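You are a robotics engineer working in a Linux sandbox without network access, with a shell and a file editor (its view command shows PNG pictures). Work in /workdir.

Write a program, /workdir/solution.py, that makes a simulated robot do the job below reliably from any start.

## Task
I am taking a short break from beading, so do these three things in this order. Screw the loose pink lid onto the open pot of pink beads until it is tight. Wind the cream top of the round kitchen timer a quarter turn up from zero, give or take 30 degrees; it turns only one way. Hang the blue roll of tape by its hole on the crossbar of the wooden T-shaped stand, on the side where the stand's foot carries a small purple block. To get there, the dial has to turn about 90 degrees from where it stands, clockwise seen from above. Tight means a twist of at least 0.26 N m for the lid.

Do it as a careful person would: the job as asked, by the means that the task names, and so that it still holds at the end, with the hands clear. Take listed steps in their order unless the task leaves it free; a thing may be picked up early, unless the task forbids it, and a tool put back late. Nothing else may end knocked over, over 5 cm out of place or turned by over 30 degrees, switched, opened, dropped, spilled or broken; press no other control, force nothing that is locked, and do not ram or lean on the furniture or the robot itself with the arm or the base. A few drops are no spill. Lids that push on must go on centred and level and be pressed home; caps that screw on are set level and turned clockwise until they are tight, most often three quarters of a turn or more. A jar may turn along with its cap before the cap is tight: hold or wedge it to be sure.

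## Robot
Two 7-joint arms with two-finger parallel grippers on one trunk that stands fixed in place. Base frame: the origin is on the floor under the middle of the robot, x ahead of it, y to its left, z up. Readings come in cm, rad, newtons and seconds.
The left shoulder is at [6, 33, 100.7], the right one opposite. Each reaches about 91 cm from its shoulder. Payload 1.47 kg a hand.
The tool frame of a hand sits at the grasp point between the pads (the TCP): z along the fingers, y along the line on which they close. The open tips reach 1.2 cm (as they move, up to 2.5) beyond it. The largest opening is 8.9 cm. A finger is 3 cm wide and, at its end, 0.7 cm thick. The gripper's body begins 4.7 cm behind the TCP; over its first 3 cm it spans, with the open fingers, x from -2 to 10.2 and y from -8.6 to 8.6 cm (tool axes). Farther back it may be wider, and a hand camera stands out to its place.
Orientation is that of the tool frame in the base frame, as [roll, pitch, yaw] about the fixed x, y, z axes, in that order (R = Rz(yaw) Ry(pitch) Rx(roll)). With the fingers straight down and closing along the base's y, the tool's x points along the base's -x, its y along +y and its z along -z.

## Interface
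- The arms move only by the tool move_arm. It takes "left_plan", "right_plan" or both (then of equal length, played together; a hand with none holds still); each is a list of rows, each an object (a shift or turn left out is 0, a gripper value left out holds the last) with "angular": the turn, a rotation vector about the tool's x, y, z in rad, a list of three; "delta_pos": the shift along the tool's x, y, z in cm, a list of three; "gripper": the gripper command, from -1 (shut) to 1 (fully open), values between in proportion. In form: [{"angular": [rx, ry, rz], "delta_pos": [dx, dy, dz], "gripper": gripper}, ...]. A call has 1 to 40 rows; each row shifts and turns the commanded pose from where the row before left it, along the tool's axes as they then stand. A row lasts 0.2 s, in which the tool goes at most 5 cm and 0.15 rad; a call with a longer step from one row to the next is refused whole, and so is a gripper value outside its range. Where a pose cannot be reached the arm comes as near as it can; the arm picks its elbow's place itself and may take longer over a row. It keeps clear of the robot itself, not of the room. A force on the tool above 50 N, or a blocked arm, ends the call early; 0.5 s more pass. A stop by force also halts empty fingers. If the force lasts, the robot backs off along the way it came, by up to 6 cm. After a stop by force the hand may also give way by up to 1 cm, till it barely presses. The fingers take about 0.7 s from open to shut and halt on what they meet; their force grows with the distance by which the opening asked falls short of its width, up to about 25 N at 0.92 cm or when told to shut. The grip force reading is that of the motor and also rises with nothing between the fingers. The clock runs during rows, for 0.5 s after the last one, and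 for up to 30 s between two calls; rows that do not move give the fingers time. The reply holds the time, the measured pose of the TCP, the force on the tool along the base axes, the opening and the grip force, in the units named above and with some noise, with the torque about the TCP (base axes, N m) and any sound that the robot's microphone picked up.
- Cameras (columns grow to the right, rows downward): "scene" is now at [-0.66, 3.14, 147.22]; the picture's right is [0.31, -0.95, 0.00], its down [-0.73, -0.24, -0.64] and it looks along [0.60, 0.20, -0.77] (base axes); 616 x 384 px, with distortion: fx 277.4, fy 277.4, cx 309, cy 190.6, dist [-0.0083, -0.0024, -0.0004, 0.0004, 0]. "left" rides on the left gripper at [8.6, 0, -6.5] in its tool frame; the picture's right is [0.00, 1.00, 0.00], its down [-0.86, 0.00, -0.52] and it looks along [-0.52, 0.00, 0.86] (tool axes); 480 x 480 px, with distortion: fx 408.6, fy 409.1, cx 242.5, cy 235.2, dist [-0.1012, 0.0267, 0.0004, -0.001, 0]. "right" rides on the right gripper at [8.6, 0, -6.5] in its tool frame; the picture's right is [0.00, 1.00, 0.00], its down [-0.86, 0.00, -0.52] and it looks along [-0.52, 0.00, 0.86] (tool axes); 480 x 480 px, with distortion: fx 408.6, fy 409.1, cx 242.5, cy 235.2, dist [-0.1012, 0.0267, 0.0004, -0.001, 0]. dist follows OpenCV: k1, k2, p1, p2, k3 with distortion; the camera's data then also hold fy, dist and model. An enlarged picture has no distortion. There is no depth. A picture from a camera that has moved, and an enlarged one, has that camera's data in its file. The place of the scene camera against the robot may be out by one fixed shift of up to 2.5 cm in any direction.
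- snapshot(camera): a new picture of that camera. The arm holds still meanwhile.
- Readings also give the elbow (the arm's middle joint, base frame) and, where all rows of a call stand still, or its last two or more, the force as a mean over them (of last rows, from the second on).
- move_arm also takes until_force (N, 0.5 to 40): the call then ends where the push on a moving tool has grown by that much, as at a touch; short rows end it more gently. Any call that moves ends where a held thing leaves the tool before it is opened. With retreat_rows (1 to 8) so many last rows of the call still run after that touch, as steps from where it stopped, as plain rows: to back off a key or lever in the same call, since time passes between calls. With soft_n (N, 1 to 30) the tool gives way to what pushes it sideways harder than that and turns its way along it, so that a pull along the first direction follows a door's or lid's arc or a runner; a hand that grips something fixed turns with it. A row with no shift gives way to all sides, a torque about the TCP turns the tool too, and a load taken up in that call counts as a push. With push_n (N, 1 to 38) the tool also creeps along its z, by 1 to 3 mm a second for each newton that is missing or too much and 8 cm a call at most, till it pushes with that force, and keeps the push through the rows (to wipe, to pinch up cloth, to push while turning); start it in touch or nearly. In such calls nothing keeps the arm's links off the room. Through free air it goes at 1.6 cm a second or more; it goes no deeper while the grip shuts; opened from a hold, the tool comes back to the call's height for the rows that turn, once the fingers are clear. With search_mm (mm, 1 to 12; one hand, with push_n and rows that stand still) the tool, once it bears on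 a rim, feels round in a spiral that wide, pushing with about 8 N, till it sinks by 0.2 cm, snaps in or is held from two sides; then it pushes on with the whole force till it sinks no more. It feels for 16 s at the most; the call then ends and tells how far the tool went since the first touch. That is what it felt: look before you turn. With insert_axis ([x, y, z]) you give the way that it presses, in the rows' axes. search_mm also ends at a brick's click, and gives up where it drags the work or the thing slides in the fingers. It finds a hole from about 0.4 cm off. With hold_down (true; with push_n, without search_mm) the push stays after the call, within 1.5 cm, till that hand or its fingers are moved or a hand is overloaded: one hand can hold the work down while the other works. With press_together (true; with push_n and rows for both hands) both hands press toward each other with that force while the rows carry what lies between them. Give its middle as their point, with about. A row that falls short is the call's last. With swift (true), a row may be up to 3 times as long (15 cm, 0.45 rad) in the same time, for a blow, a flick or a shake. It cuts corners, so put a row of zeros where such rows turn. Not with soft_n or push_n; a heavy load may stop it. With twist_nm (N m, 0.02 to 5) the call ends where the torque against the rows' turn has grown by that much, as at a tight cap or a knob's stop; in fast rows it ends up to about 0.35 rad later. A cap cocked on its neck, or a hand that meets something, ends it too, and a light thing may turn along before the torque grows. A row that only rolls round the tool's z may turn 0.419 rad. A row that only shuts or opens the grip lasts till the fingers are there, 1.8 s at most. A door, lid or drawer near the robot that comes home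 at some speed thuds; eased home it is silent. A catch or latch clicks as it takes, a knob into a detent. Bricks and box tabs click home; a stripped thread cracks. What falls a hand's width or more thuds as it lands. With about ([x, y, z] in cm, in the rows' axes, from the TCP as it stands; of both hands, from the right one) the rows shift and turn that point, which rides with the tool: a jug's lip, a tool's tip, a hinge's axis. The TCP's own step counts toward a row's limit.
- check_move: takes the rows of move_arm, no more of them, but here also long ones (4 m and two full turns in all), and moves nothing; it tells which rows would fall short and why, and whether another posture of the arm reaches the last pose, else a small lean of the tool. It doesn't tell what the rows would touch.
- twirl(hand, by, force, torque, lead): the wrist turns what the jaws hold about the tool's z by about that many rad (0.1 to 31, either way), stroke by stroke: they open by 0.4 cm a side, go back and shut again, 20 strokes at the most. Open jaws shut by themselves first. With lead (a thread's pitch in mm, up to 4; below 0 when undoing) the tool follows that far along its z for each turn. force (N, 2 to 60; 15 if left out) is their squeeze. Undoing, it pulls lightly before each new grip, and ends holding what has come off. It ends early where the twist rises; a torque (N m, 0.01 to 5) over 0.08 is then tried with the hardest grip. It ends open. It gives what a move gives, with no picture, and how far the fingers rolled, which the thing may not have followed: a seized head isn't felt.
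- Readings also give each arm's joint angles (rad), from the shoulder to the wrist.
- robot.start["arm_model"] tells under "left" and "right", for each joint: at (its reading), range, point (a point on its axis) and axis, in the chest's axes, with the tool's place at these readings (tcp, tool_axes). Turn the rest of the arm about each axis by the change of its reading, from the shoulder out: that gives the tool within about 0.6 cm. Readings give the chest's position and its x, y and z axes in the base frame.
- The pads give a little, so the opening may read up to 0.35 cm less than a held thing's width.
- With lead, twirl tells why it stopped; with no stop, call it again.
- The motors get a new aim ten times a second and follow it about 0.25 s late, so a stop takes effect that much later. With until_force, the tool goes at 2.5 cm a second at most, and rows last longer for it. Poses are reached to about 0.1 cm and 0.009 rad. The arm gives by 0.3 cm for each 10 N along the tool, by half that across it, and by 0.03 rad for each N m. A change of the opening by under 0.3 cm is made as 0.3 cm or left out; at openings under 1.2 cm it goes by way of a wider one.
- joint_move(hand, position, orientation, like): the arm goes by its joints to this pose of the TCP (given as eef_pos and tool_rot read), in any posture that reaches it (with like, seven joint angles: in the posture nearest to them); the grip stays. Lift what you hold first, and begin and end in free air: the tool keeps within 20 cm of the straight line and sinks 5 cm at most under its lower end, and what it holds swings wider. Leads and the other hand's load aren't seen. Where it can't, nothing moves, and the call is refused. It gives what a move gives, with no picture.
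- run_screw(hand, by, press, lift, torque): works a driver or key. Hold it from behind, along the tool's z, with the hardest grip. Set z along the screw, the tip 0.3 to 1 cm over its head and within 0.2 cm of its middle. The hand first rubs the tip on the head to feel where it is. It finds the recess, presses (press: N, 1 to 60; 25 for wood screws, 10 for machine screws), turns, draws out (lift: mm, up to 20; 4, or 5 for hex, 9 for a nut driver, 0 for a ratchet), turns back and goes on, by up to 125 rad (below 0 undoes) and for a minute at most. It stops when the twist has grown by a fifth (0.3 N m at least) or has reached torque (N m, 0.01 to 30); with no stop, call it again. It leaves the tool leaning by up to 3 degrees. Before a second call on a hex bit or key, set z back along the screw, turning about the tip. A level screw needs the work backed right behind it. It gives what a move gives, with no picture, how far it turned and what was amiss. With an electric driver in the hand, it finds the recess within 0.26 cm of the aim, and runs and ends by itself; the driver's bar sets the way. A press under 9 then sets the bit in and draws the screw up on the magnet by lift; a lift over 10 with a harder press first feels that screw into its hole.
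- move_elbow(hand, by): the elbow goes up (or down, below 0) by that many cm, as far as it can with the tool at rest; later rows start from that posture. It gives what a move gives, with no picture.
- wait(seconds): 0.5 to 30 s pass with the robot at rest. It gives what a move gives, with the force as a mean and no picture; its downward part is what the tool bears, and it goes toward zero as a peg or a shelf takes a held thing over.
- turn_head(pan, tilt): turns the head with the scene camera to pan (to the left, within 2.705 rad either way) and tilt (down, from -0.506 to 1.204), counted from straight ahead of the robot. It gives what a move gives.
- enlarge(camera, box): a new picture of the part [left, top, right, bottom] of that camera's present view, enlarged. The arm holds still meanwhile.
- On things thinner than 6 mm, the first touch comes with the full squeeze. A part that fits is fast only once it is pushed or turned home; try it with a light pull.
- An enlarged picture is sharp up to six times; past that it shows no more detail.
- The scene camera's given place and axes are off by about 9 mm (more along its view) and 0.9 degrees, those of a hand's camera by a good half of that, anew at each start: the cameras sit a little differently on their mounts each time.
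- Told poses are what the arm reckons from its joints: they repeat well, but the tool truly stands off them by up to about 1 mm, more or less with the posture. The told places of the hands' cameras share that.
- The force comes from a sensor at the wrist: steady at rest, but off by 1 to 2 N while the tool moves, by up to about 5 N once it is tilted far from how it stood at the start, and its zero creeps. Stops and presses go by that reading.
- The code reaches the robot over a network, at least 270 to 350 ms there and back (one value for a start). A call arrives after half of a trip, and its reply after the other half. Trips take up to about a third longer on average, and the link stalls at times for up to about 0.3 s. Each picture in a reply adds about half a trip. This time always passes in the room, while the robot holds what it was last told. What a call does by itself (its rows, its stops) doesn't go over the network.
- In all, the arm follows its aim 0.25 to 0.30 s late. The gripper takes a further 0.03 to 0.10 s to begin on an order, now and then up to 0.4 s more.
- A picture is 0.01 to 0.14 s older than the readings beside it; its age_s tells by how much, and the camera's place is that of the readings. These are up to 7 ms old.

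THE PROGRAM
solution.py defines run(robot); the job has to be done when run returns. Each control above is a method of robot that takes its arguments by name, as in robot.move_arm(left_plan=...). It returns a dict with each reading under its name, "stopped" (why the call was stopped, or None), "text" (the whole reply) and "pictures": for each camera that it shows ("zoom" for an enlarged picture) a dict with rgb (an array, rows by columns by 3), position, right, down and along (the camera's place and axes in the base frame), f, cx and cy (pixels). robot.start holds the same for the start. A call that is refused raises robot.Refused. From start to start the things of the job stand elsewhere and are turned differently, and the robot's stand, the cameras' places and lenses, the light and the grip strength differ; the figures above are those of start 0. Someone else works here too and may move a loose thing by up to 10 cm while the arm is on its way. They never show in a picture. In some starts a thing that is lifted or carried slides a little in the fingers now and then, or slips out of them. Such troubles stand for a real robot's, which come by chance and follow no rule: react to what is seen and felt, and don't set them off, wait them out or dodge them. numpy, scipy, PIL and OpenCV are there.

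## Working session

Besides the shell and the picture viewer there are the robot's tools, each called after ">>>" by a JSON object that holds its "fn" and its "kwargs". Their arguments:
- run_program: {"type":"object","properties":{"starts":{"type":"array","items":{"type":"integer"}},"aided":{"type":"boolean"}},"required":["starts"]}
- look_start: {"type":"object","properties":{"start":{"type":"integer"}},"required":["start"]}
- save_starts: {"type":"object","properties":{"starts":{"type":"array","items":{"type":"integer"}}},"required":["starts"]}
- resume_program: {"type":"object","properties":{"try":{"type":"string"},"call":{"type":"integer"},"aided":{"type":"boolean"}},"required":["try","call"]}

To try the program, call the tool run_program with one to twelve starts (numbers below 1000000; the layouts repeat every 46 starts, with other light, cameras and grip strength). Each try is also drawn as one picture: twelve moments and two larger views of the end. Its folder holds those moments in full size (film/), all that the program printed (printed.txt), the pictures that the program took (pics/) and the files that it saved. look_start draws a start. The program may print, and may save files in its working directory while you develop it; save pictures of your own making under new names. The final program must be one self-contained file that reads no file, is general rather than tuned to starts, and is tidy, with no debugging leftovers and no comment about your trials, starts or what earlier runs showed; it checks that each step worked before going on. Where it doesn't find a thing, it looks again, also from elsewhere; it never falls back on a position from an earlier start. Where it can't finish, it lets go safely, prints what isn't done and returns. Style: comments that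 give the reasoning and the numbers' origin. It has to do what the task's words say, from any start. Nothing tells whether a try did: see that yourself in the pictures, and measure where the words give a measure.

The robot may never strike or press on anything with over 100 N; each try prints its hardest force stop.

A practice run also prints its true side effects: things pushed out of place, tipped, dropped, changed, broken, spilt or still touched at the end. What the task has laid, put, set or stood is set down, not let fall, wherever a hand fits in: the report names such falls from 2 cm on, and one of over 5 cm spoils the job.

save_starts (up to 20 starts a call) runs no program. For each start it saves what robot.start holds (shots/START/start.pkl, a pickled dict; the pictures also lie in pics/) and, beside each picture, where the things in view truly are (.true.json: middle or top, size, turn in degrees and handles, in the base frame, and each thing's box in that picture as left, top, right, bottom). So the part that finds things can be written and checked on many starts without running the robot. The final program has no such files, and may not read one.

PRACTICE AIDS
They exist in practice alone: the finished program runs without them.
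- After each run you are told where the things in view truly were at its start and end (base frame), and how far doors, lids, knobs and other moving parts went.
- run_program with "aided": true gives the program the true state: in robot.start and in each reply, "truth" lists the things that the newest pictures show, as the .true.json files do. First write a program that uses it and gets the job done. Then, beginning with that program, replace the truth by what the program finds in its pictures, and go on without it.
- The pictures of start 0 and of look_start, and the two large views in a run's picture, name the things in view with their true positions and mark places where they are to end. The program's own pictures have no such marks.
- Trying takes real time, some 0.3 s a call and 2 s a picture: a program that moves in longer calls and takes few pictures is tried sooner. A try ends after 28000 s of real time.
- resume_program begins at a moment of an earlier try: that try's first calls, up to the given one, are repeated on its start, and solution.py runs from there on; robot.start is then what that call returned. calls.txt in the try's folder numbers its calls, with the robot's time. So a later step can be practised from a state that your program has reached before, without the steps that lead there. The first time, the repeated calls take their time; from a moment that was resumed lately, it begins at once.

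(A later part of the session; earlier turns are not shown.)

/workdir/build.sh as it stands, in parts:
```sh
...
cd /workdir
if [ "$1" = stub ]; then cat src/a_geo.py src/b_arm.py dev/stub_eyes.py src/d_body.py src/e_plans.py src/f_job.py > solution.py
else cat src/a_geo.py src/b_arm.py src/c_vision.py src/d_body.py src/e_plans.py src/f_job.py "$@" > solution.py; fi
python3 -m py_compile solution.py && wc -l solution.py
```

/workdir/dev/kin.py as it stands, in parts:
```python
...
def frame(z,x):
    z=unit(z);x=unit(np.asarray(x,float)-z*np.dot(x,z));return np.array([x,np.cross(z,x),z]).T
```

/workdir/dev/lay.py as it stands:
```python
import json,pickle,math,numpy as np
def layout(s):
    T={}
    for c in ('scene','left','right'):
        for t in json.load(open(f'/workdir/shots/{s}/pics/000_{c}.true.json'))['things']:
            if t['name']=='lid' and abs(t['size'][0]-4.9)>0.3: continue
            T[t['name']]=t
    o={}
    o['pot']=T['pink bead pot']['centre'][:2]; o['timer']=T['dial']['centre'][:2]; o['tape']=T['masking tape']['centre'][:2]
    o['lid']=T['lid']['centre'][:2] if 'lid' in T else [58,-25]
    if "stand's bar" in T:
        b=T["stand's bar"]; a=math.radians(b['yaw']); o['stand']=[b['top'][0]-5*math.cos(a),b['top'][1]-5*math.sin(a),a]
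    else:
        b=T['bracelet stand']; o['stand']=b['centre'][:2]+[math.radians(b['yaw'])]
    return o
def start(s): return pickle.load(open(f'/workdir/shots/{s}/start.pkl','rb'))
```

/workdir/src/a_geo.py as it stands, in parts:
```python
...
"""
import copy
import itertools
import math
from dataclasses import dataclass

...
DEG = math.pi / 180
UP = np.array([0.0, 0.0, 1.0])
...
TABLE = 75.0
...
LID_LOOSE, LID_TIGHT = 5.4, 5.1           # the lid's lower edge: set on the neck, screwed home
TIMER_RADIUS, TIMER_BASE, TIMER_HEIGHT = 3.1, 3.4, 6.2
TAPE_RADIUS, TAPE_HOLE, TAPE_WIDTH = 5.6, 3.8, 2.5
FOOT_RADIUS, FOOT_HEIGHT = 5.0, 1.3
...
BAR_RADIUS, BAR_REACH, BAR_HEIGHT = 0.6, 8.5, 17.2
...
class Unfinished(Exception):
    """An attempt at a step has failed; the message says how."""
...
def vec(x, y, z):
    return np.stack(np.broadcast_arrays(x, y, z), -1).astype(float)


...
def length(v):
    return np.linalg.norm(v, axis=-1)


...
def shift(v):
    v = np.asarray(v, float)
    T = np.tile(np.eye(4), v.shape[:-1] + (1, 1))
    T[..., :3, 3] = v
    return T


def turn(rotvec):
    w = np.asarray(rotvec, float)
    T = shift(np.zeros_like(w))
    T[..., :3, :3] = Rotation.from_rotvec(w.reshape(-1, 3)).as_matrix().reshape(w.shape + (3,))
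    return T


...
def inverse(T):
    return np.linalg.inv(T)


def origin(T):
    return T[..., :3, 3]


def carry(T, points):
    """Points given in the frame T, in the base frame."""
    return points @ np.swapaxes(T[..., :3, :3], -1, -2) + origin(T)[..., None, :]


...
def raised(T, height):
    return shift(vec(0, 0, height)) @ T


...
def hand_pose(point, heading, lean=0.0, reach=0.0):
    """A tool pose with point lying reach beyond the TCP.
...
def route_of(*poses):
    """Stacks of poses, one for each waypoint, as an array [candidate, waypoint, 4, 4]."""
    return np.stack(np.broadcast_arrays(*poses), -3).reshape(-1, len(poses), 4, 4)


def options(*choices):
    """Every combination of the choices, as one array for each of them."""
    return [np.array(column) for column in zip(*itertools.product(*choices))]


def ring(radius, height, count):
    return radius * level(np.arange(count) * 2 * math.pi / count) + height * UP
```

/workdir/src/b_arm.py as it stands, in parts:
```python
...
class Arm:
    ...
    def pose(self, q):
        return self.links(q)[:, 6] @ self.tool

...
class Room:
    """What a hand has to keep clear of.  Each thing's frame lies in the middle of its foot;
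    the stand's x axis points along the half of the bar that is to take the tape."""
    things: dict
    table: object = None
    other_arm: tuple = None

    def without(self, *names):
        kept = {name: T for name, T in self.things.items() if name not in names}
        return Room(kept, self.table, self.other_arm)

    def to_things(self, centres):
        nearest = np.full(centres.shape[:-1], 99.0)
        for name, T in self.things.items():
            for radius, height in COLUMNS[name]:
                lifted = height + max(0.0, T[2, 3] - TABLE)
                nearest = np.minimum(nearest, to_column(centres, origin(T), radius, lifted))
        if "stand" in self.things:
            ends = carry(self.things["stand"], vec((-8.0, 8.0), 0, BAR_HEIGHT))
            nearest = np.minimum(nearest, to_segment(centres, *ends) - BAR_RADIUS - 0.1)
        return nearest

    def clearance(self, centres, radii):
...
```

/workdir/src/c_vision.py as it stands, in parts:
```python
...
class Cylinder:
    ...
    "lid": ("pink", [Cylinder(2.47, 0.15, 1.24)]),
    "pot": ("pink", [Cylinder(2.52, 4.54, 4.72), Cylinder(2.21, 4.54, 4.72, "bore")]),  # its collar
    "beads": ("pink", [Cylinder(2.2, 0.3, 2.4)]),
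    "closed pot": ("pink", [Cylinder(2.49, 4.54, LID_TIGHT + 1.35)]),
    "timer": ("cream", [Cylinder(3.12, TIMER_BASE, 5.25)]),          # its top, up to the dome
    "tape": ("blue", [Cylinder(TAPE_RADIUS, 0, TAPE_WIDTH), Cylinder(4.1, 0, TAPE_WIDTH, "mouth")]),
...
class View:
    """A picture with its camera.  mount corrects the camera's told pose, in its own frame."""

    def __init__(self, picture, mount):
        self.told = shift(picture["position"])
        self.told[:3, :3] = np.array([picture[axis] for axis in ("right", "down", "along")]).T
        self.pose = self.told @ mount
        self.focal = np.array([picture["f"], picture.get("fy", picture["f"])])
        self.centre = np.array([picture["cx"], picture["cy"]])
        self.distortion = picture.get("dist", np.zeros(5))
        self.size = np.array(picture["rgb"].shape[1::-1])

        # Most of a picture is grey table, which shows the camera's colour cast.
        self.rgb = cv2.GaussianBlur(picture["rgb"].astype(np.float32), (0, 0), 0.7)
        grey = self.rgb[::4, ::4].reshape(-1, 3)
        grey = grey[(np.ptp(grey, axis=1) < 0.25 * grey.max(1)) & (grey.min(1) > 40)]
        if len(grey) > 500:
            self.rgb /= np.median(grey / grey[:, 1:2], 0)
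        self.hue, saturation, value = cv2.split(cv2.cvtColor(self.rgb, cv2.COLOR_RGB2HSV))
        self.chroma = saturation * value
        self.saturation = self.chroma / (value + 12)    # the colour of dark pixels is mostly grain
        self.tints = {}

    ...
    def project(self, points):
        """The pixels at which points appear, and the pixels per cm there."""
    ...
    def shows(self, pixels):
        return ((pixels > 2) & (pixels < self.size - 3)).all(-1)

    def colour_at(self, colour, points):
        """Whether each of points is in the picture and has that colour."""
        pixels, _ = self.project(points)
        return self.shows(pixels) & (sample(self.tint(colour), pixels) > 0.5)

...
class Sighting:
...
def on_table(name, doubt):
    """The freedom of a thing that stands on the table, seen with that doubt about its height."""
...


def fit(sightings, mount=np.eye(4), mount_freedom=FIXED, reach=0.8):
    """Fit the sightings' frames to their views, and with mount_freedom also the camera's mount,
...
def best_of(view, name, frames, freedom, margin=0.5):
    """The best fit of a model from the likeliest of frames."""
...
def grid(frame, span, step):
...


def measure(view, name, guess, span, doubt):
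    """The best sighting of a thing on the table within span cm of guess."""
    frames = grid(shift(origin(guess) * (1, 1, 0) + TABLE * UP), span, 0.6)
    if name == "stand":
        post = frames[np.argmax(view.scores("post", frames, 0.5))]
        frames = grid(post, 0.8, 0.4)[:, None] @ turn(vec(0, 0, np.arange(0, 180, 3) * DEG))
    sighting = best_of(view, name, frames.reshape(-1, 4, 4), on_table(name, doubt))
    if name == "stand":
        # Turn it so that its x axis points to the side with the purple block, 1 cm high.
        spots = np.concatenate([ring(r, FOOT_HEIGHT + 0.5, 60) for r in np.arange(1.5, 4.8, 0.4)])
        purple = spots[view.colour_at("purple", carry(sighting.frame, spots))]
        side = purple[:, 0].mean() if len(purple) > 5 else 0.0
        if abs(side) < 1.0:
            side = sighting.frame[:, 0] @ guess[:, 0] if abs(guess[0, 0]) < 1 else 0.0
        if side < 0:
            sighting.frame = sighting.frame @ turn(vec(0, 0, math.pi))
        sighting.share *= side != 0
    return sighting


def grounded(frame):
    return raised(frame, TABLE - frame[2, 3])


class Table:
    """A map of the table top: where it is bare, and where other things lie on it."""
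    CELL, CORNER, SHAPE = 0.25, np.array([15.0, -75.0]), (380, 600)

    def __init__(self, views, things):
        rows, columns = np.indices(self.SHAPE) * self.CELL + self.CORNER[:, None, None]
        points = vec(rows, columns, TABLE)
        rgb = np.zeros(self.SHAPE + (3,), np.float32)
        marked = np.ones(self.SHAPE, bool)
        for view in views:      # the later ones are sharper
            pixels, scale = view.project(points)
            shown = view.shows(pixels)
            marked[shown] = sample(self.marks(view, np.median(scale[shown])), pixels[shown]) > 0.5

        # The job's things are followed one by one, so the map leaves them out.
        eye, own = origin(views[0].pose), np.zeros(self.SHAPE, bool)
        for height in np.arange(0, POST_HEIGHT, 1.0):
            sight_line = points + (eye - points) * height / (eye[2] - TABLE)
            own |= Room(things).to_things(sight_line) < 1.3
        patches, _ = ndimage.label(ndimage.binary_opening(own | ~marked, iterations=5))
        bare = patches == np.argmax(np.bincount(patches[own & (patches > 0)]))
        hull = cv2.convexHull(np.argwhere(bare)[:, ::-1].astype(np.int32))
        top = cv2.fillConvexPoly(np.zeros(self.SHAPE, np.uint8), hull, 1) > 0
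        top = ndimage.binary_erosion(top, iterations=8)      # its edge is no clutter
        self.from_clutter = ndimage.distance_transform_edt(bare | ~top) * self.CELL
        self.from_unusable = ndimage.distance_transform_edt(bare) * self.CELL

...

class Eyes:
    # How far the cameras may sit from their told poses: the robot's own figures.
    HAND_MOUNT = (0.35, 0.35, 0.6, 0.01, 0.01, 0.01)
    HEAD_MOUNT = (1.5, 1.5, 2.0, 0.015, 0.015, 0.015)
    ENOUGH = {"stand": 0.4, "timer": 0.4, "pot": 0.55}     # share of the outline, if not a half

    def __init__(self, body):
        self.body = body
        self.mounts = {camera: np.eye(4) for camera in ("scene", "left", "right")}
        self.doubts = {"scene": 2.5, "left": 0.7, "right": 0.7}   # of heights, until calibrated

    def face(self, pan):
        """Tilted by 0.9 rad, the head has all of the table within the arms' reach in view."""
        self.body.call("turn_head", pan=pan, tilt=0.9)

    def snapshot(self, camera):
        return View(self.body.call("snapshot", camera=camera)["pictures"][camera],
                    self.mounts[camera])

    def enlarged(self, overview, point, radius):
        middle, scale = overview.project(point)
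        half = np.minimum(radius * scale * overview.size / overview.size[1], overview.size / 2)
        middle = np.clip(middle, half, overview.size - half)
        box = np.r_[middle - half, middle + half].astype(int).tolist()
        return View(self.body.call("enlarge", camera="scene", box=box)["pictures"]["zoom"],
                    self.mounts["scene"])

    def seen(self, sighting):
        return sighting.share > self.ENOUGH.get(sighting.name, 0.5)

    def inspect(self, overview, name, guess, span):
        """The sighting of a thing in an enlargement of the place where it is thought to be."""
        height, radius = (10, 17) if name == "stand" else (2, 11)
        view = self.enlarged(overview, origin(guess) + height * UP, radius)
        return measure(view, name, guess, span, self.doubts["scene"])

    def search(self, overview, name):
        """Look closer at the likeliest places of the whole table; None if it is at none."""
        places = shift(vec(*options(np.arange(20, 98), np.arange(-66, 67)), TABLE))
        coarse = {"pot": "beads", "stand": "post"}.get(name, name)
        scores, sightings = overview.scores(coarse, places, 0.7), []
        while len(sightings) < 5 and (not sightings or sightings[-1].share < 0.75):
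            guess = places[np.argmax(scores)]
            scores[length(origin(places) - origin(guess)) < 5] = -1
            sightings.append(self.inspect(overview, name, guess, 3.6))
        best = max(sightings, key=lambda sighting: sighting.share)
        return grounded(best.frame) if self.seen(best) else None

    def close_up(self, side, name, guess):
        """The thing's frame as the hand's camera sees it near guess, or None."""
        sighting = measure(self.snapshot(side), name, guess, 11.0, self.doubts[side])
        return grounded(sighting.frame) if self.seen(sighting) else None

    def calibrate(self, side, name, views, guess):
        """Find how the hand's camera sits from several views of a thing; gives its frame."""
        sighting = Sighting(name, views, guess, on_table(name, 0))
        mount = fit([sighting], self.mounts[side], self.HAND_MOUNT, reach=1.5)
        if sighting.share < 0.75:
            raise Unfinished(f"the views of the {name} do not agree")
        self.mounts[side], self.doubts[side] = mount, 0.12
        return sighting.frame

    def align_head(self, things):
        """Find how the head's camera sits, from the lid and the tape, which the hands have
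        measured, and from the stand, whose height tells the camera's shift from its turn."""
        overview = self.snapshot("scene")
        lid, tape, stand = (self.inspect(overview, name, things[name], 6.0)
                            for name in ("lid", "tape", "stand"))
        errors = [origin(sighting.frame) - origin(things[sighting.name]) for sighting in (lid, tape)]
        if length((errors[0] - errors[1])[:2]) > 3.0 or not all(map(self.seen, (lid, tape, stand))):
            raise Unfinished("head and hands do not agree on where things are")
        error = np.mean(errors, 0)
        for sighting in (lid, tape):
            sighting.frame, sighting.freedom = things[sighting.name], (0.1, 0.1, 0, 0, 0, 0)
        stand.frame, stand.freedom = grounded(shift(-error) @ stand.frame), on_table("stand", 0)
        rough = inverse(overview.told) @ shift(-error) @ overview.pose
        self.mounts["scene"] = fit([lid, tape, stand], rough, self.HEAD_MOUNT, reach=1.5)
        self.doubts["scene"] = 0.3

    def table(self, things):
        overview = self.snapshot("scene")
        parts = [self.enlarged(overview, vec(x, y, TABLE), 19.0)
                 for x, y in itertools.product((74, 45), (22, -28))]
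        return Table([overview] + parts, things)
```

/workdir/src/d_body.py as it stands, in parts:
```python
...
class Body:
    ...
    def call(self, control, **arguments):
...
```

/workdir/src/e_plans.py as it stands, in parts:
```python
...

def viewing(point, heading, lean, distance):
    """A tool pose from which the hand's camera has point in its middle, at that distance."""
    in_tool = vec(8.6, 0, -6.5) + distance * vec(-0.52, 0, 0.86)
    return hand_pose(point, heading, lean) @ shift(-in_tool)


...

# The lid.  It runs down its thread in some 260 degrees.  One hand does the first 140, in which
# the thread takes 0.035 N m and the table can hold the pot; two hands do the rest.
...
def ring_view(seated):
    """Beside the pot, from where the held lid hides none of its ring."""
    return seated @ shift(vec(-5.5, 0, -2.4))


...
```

View /tmp/s.png

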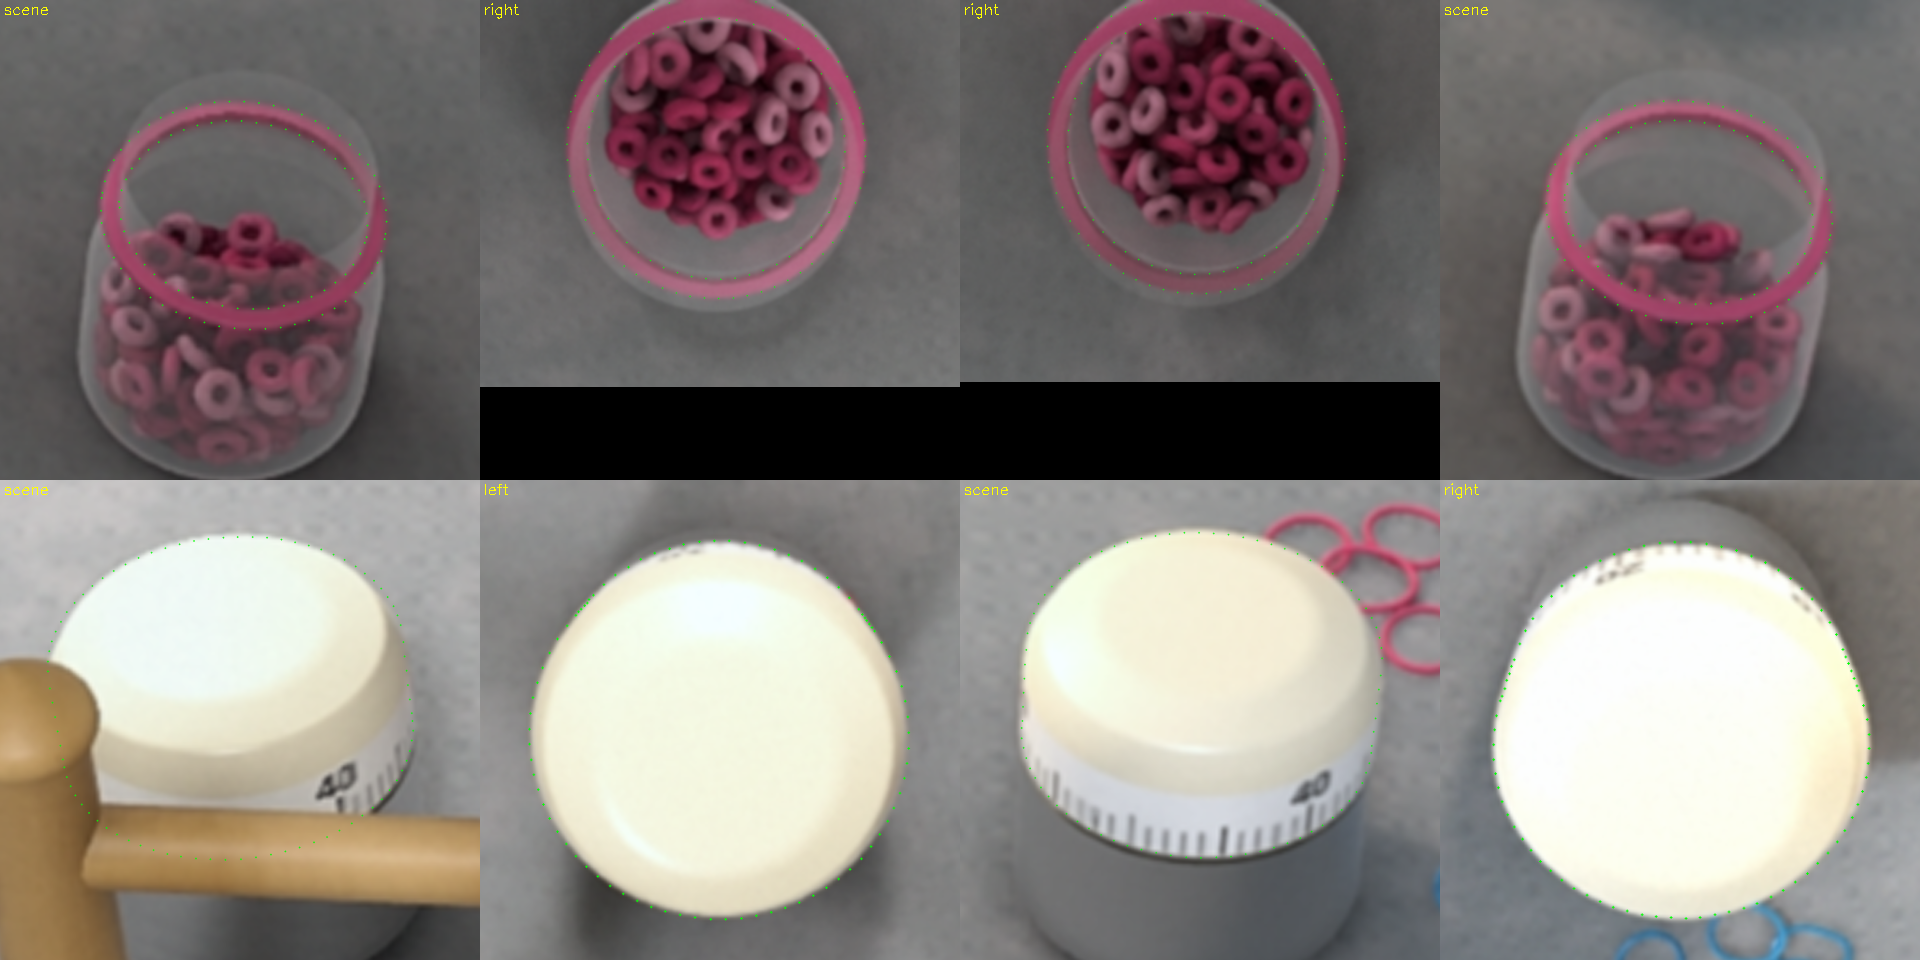

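```bash
cd /workdir && python3 - <<'EOF'
s=open('src/c_vision.py').read()
s=s.replace('[Cylinder(2.52, 4.54, 4.72), Cylinder(2.21, 4.54, 4.72, "bore")]),  # its collar','[Cylinder(2.45, 4.82, 5.0), Cylinder(2.15, 4.82, 5.0, "bore")]),   # its collar')
s=s.replace('Cylinder(2.49, 4.54, LID_TIGHT + 1.35)','Cylinder(2.47, 4.82, LID_TIGHT + 1.35)')
s=s.replace('[Cylinder(3.12, TIMER_BASE, 5.25)]),          #','[Cylinder(3.06, 3.6, 5.58)]),          #')
s=s.replace("        rgb = np.zeros(self.SHAPE + (3,), np.float32)\n","")
a=s.index("def measure("); b=s.index("class Table:")
s=s[:a]+'''def measure(view, name, guess, span, doubt):
    """The best sighting of a thing on the table within span cm of guess."""
    frames = grid(shift(origin(guess) * (1, 1, 0) + TABLE * UP), span, 0.6)
    if name == "stand":
        post = frames[np.argmax(view.scores("post", frames, 0.5))]
        frames = grid(post, 0.8, 0.4)[:, None] @ turn(vec(0, 0, np.arange(0, 180, 3) * DEG))
    sighting = best_of(view, name, frames.reshape(-1, 4, 4), on_table(name, doubt))
    sighting.frame = grounded(sighting.frame)
    return sighting


def grounded(frame):
    return raised(frame, TABLE - frame[2, 3])


def facing_purple(view, stand):
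    """The stand's frame with its x axis to the side of the purple block; None if that's hidden."""
    spots = np.concatenate([ring(r, FOOT_HEIGHT + 0.5, 60) for r in np.arange(1.5, 4.8, 0.4)])
    along = spots[view.colour_at("purple", carry(stand, spots)), 0]
    if len(along) < 6 or abs(along.mean()) < 1.0:
        return None
    return stand @ turn(vec(0, 0, math.pi * (along.mean() < 0)))


'''+s[b:]
a=s.index("class Eyes:")
s=s[:a]+'''class Eyes:
    """The three cameras.  Each gives frames in the middle of a thing's foot, or None."""
    # How far the cameras may sit from their told poses: the robot's own figures.
    HAND_MOUNT = (0.35, 0.35, 0.6, 0.01, 0.01, 0.01)
    HEAD_MOUNT = (1.5, 1.5, 2.0, 0.015, 0.015, 0.015)
    # A thing in full view shows nine tenths of its outline; a look-alike shows a third.
    SURE, ENOUGH = 0.72, 0.42

    def __init__(self, body):
        self.body = body
        self.mounts = {camera: np.eye(4) for camera in ("scene", "left", "right")}
        self.doubts = {"scene": 2.5, "left": 0.7, "right": 0.7}   # of heights, until calibrated
        self.ruled_out = []      # names and places at which a close look found nothing

    def snapshot(self, camera):
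        picture = self.body.call("snapshot", camera=camera)["pictures"][camera]
        return View(picture, camera, self.mounts[camera])

    def enlarged(self, overview, point, radius):
        middle, scale = overview.project(point)
        half = np.minimum(radius * scale * overview.size / overview.size[1], overview.size / 2)
        middle = np.clip(middle, half, overview.size - half)
        box = np.r_[middle - half, middle + half].astype(int).tolist()
        picture = self.body.call("enlarge", camera=overview.camera, box=box)["pictures"]["zoom"]
        return View(picture, overview.camera, self.mounts[overview.camera])

    def inspect(self, overview, name, guess, span):
        """The sighting of a thing in an enlargement of the place where it is thought to be."""
        height, radius = (10, 17) if name == "stand" else (2, 11)
        view = self.enlarged(overview, origin(guess) + height * UP, radius)
        return measure(view, name, guess, span, self.doubts[view.camera])

    def search(self, overview, name, last_seen):
        """Look closer where the thing last was, and then at the table's likeliest places."""
        places = shift(vec(*options(np.arange(20, 98), np.arange(-66, 67)), TABLE))
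        places = places[overview.shows(overview.project(origin(places))[0])]
        scores = overview.scores({"pot": "beads", "stand": "post"}.get(name, name), places, 0.7)
        best, guess = None, last_seen
        for _ in range(5):
            if guess is None:
                guess = places[np.argmax(scores)]
                scores[length(origin(places) - origin(guess)) < 5] = -1
            sighting, guess = self.inspect(overview, name, guess, 3.6), None
            if sighting.share > self.SURE:
                return sighting
            if not any(name == other and length(place - origin(sighting.frame)) < 3
                       for other, place in self.ruled_out):
                best = max(best or sighting, sighting, key=lambda sighting: sighting.share)
        return best if best and best.share > self.ENOUGH else None

    def close_up(self, side, name, guess):
        """The sighting by the hand's camera within 11 cm of guess: as far as it may have been
        moved."""
        sighting = measure(self.snapshot(side), name, guess, 11.0, self.doubts[side])
        if sighting.share > 0.55 or name == "stand" and sighting.share > self.ENOUGH:
            return sighting
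        self.ruled_out.append((name, origin(guess)))
        return None

    def calibrate(self, side, name, views, guess):
        """Find how the hand's camera sits from several views of a thing; gives its frame."""
        sighting = Sighting(name, views, guess, on_table(name, 0))
        mount = fit([sighting], np.eye(4), self.HAND_MOUNT, reach=1.5)
        if sighting.share < 0.82:
            raise Unfinished(f"the views of the {name} do not agree")
        self.mounts[side], self.doubts[side] = mount, 0.12
        return sighting.frame

    def align_head(self, things):
        """Find how the head's camera sits, from the lid and the tape, which the hands have
        measured, and from the stand, whose height tells the camera's shift from its turn."""
        overview = self.snapshot("scene")
        sightings = [self.inspect(overview, name, things[name], 6.6)
                     for name in ("lid", "tape", "stand")]
        *flat, stand = sightings
        errors = [origin(sighting.frame) - origin(things[sighting.name]) for sighting in flat]
        if length(errors[0] - errors[1]) > 3.5 or min(s.share for s in sightings) < 0.3:
            raise Unfinished("head and hands do not agree on where things are")
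        back = shift(-np.mean(errors, 0))
        for sighting in flat:
            sighting.frame, sighting.freedom = things[sighting.name], (0.1, 0.1, 0, 0, 0, 0)
        stand.frame, stand.freedom = back @ stand.frame, on_table("stand", 0)
        mount = fit(sightings, inverse(overview.told) @ back @ overview.pose, self.HEAD_MOUNT, 2.0)
        if min(sighting.share for sighting in sightings) < 0.5:
            raise Unfinished("head and hands do not agree on where things are")
        self.mounts["scene"], self.doubts["scene"] = mount, 0.3

    def table(self, things):
        overview = self.snapshot("scene")
        parts = [self.enlarged(overview, vec(x, y, TABLE), 19.0)
                 for x, y in itertools.product((74, 45), (22, -28))]
        return Table([overview] + parts, things)

    def held(self, view, name, guess, tips):
        """The sighting of a thing in the hand, where it may have slid by over a centimetre and
        tipped about the line between the pads by any of the angles tips."""
        tool = self.body.pose(view.camera)
        x, z, angle = options(*[np.arange(-1.5, 1.6, 0.5)] * 2, tips)
        frames = tool @ shift(vec(x, 0, z)) @ turn(vec(0, angle, 0)) @ inverse(tool) @ guess
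        return best_of(view, name, frames, (0.5, 0.5, 0.5, 0.03, 0.03, 0), margin=0.35)

    def lid_and_pot(self, lid_guess, pot_guess):
        """The held lid and the pot from one picture, in which the camera's errors cancel."""
        view = self.snapshot("right")
        lid = self.held(view, "lid", lid_guess, np.arange(-24, 25, 8) * DEG)
        if lid.share < 0.55:
            raise Unfinished("the lid is not seen in the hand")
        pot = measure(view, "pot", pot_guess, 6.0, 0.05)
        return lid.frame, pot.frame if pot.share > 0.55 else None

    def tape_in_hand(self, guess):
        tape = self.held(self.snapshot("left"), "tape", guess, np.arange(-40, 41, 5) * DEG)
        return tape.frame if tape.share > self.ENOUGH else guess

    def tape_hangs(self, stand):
        """Whether the head sees the tape hang from the right half of the bar."""
        view = self.enlarged(self.snapshot("scene"), origin(stand) + 12 * UP, 17)
        along, askew = options(np.arange(2.0, 8.2, 0.4), np.arange(-48, 49, 6) * DEG)
        frames = (stand @ shift(vec(along, 0, BAR_HEIGHT + BAR_RADIUS - TAPE_HOLE))
                  @ turn(vec(0, 0, askew)) @ turn(vec(0, math.pi / 2, 0))
                  @ shift(-TAPE_WIDTH / 2 * UP))
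        return best_of(view, "tape", frames, (0.3, 0.3, 0.3, 0.1, 0.1, 0)).share > self.ENOUGH
'''
s=s.replace('''    def __init__(self, picture, mount):
        self.told''','''    def __init__(self, picture, camera, mount):
        self.camera = camera
        self.told''')
open('src/c_vision.py','w').write(s)

s=open('src/b_arm.py').read()
s=s.replace('''    other_arm: tuple = None

    def without(self, *names):
        kept = {name: T for name, T in self.things.items() if name not in names}
        return Room(kept, self.table, self.other_arm)
''','''    other_arm: tuple = None
    doubt: float = 0.0       # by how much the things' places may be off

    def without(self, *names):
        kept = {name: T for name, T in self.things.items() if name not in names}
        return replace(self, things=kept)
''')
s=s.replace('''BAR_RADIUS - 0.1)
        return nearest
''','''BAR_RADIUS - 0.1)
        return nearest - self.doubt
''')
open('src/b_arm.py','w').write(s)
s=open('src/a_geo.py').read()
s=s.replace('import copy\n','').replace('import dataclass','import dataclass, replace')
open('src/a_geo.py','w').write(s)

s=open('src/e_plans.py').read()
a=s.index("def viewing("); b=s.index("# The lid.  It runs")
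s=s[:a]+'''def viewing(point, heading, lean, distance, right=0.0, up=0.0):
    """A tool pose from which the hand's camera sees point at that distance: in the middle of
    its picture, or right and up from there by so many focal lengths."""
    ray = vec(-0.52, 0, 0.86) + right * vec(0, 1, 0) + up * vec(0.86, 0, 0.52)
    return hand_pose(point, heading, lean) @ shift(-vec(8.6, 0, -6.5) - distance * ray)


def circling_route(point, heading, lean, near):
    """Views that differ in side, slant, distance and the place in the picture, so that each of
    the six ways in which the camera may sit wrongly shows in another way."""
    views = ((50, 0, 10, 0, 0), (25, -15, 2, 0.27, 0.2), (0, 5, 1, 0, -0.1),
             (-25, -15, 2, -0.27, 0.2), (-50, -15, 7, 0, 0))
    return route_of(*(viewing(point, heading + swing * DEG, lean + slant * DEG, near + more, *place)
                      for swing, slant, more, *place in views))


'''+s[b:]
s=s.replace("shift(vec(-5.5, 0, -2.4))","shift(vec(-4.7, 0, -2.4))")
open('src/e_plans.py','w').write(s)
EOF
cat dev/mock.py
```

```text
"""kinematic mock: runs the Job's planning on layouts (true or random), reporting failures"""
import sys,time,io,contextlib,traceback
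sys.path.insert(0,'/workdir/dev')
import lay
for f in ('a_geo','b_arm','d_body','e_plans','f_job'): exec(compile(open(f'/workdir/src/{f}.py').read(),f,'exec'))
def log(*a): pass
class Refused(Exception): pass
class Mock:
    Refused=Refused
    def __init__(s,st,W):
        s.start=dict(st); s.W=W; s.arms={h:Arm(st,h) for h in ('left','right')}; s.q={h:np.array(st[h+'_joint angles']) for h in s.arms}
        s.gap={h:8.9 for h in s.arms}; s.t=0; s.held={}; s.turned=0; s.press={h:None for h in s.arms}; s.jm=0; s.minclear=99; s.moves=[]
    def T(s,h): return s.arms[h].pose(s.q[h][None])[0]
    def rep(s,stopped=None):
        r={'time_s':s.t,'stopped':stopped}
        for h in s.arms:
            T=s.T(h); r[h+'_eef_pos']=origin(T).tolist(); r[h+'_tool_rot']=Rotation.from_matrix(T[:3,:3]).as_euler('xyz').tolist()
            r[h+'_joint angles']=s.q[h].tolist(); r[h+'_finger_gap']=s.gap[h]
            r[h+'_ft_force']=[0,0,0 if s.press[h] is None else 33*(s.press[h]-T[2,3])]
            r[h+'_torque']=[0,0,max(0,s.turned/DEG-255)*0.015 if s.held.get(h,('',))[0]=='lid' else 0]
        return r
    def turn_head(s,**k): return s.rep()
    def joint_move(s,hand,position,orientation,like):
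        s.q[hand]=np.array(like); s.t+=2; s.jm+=1; return s.rep()
    def move_arm(s,left_plan=None,right_plan=None,until_force=None,**k):
        h='left' if left_plan else 'right'; T=s.T(h); s.t+=0.85
        for r in left_plan or right_plan:
            s.t+=0.2
            if 'gripper' in r:
                g=(r['gripper']+1)*8.9/2; s.t+=1
                if g==0:
                    tip=origin(backed(T,-2.2)); d={n:length(tip-origin(s.W[n])-z*UP) for n,z in (('pot',2.4),('lid',0.1),('timer',4.3))}
                    d['tape']=abs(length(tip-origin(s.W['tape']))-4.5); n=min(d,key=d.get)
                    if d[n]>1.3: print('missed',d); s.gap[h]=0; continue
                    s.gap[h]={'pot':5.15,'lid':4.9,'timer':6.15,'tape':2.2}[n]; s.held[h]=(n,inverse(T)@s.W[n])
                    if n=='timer': s.press[h]=T[2,3]
                    if n=='pot' and h=='right': s.moves.append(origin(s.W['pot'])[:2].round())
                else:
                    s.gap[h]=g; s.held.pop(h,None); s.press[h]=None
            if 'delta_pos' in r:
                assert length(np.array(r['delta_pos']))<=5 and length(np.array(r['angular']))<=0.15,r
                N=T@shift(r['delta_pos'])@turn(r['angular']); n=s.held.get(h,('',))[0]
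                if n=='lid' and length(origin(s.W['lid']-s.W['pot'])[:2])<0.3:
                    if until_force and (N@s.held[h][1])[2,3]<TABLE+5.35: return s.rep('force')
                    if s.W['lid'][2,3]<TABLE+5.7: s.turned-=rotvec_of(N@inverse(T))[2]
                if n=='pot' and until_force and (N@s.held[h][1])[2,3]<TABLE-0.05: return s.rep('force')
                q,ok=s.arms[h].solve(s.q[h][None],N[None],10); s.q[h]=q[0]; T=N
                if n and n!='timer':
                    new=s.T(h)@s.held[h][1]
                    if n=='pot' and s.turned>1: s.W['lid']=new@inverse(s.W['pot'])@s.W['lid']
                    s.W[n]=new
        return s.rep()
class Tab:
    def __init__(s,e): s.e=e
    def to_clutter(s,p): return np.full(p.shape[:-1],50.0)
    def to_unusable(s,p): return p[...,0]-s.e
class Eyes:
    def __init__(s,body): s.W=body.robot.W
    def true(s,n):
        T=s.W[n.split()[-1]]; return T if n=='stand' else shift([T[0,3],T[1,3],TABLE])
    def survey(s,names,things): return [s.true(n) for n in names]
    def snapshot(s,side): pass
    def close_up(s,side,n,g): return s.true(n)
    def calibrate(s,side,n,p,g): return s.true(n)
    def align_head(s,t): pass
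    def table(s,t): return Tab(min(s.W['lid'][0,3]-10,s.W['tape'][0,3]-5))
    def lid_and_pot(s,lid,pot): return s.true('pot'),s.W['lid']
    def tape_and_stand(s,t,st): return t,s.W['stand']
    def tape_hangs(s,st): return True
def rand_layout(seed):
    g=np.random.default_rng(seed)
    while True:
        d=g.uniform(-18,6); u=g.uniform
        L={'pot':[u(52,72)+d,u(-40,8)],'lid':[58+d,u(-30,-20)],'timer':[u(56,82),u(-34,13)],'tape':[u(50,66)+d,u(16,47)],'stand':[u(57,80)+d,u(-2,26),u(-3.14,3.14)]}
        R={'pot':4.5,'lid':4,'timer':6,'tape':6,'stand':9}
        if all(np.hypot(L[a][0]-L[b][0],L[a][1]-L[b][1])>R[a]+R[b] for a in L for b in L if a<b): return L
if __name__=='__main__':
  for s in eval(sys.argv[1]):
    L=lay.layout(s) if s<20 else rand_layout(s)
    if s in (1,2,6,8,9,11,15): L['lid']=[{2:38}.get(s,56),-22 if s not in (9,15) else -32]
    W={k:shift([*v[:2],TABLE]) for k,v in L.items()}; W['stand']=W['stand']@turn([0,0,L['stand'][2]])
    m=Mock(lay.start(s%20),W); t=time.time(); b=io.StringIO()
    with contextlib.redirect_stdout(b):
        try: run(m)
        except Exception: traceback.print_exc(file=b,limit=-3)
    out=[l for l in b.getvalue().split('\n') if l and not l.startswith(('seat','tight '))]
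    out=[l.split(' False')[0] if l.startswith('hang') else ' '.join(l.split()[:3]) if l.startswith('wound') else l for l in out]
    bad=not out or not out[-1].startswith('hang ')
    if bad or len(sys.argv)<3: print(s,'%ds jm%d cpu%d'%(m.t,m.jm,time.time()-t),[x.tolist() for x in m.moves],'|'.join(out),{k:np.round(v,1).tolist() for k,v in L.items()} if bad else '',flush=True)
```

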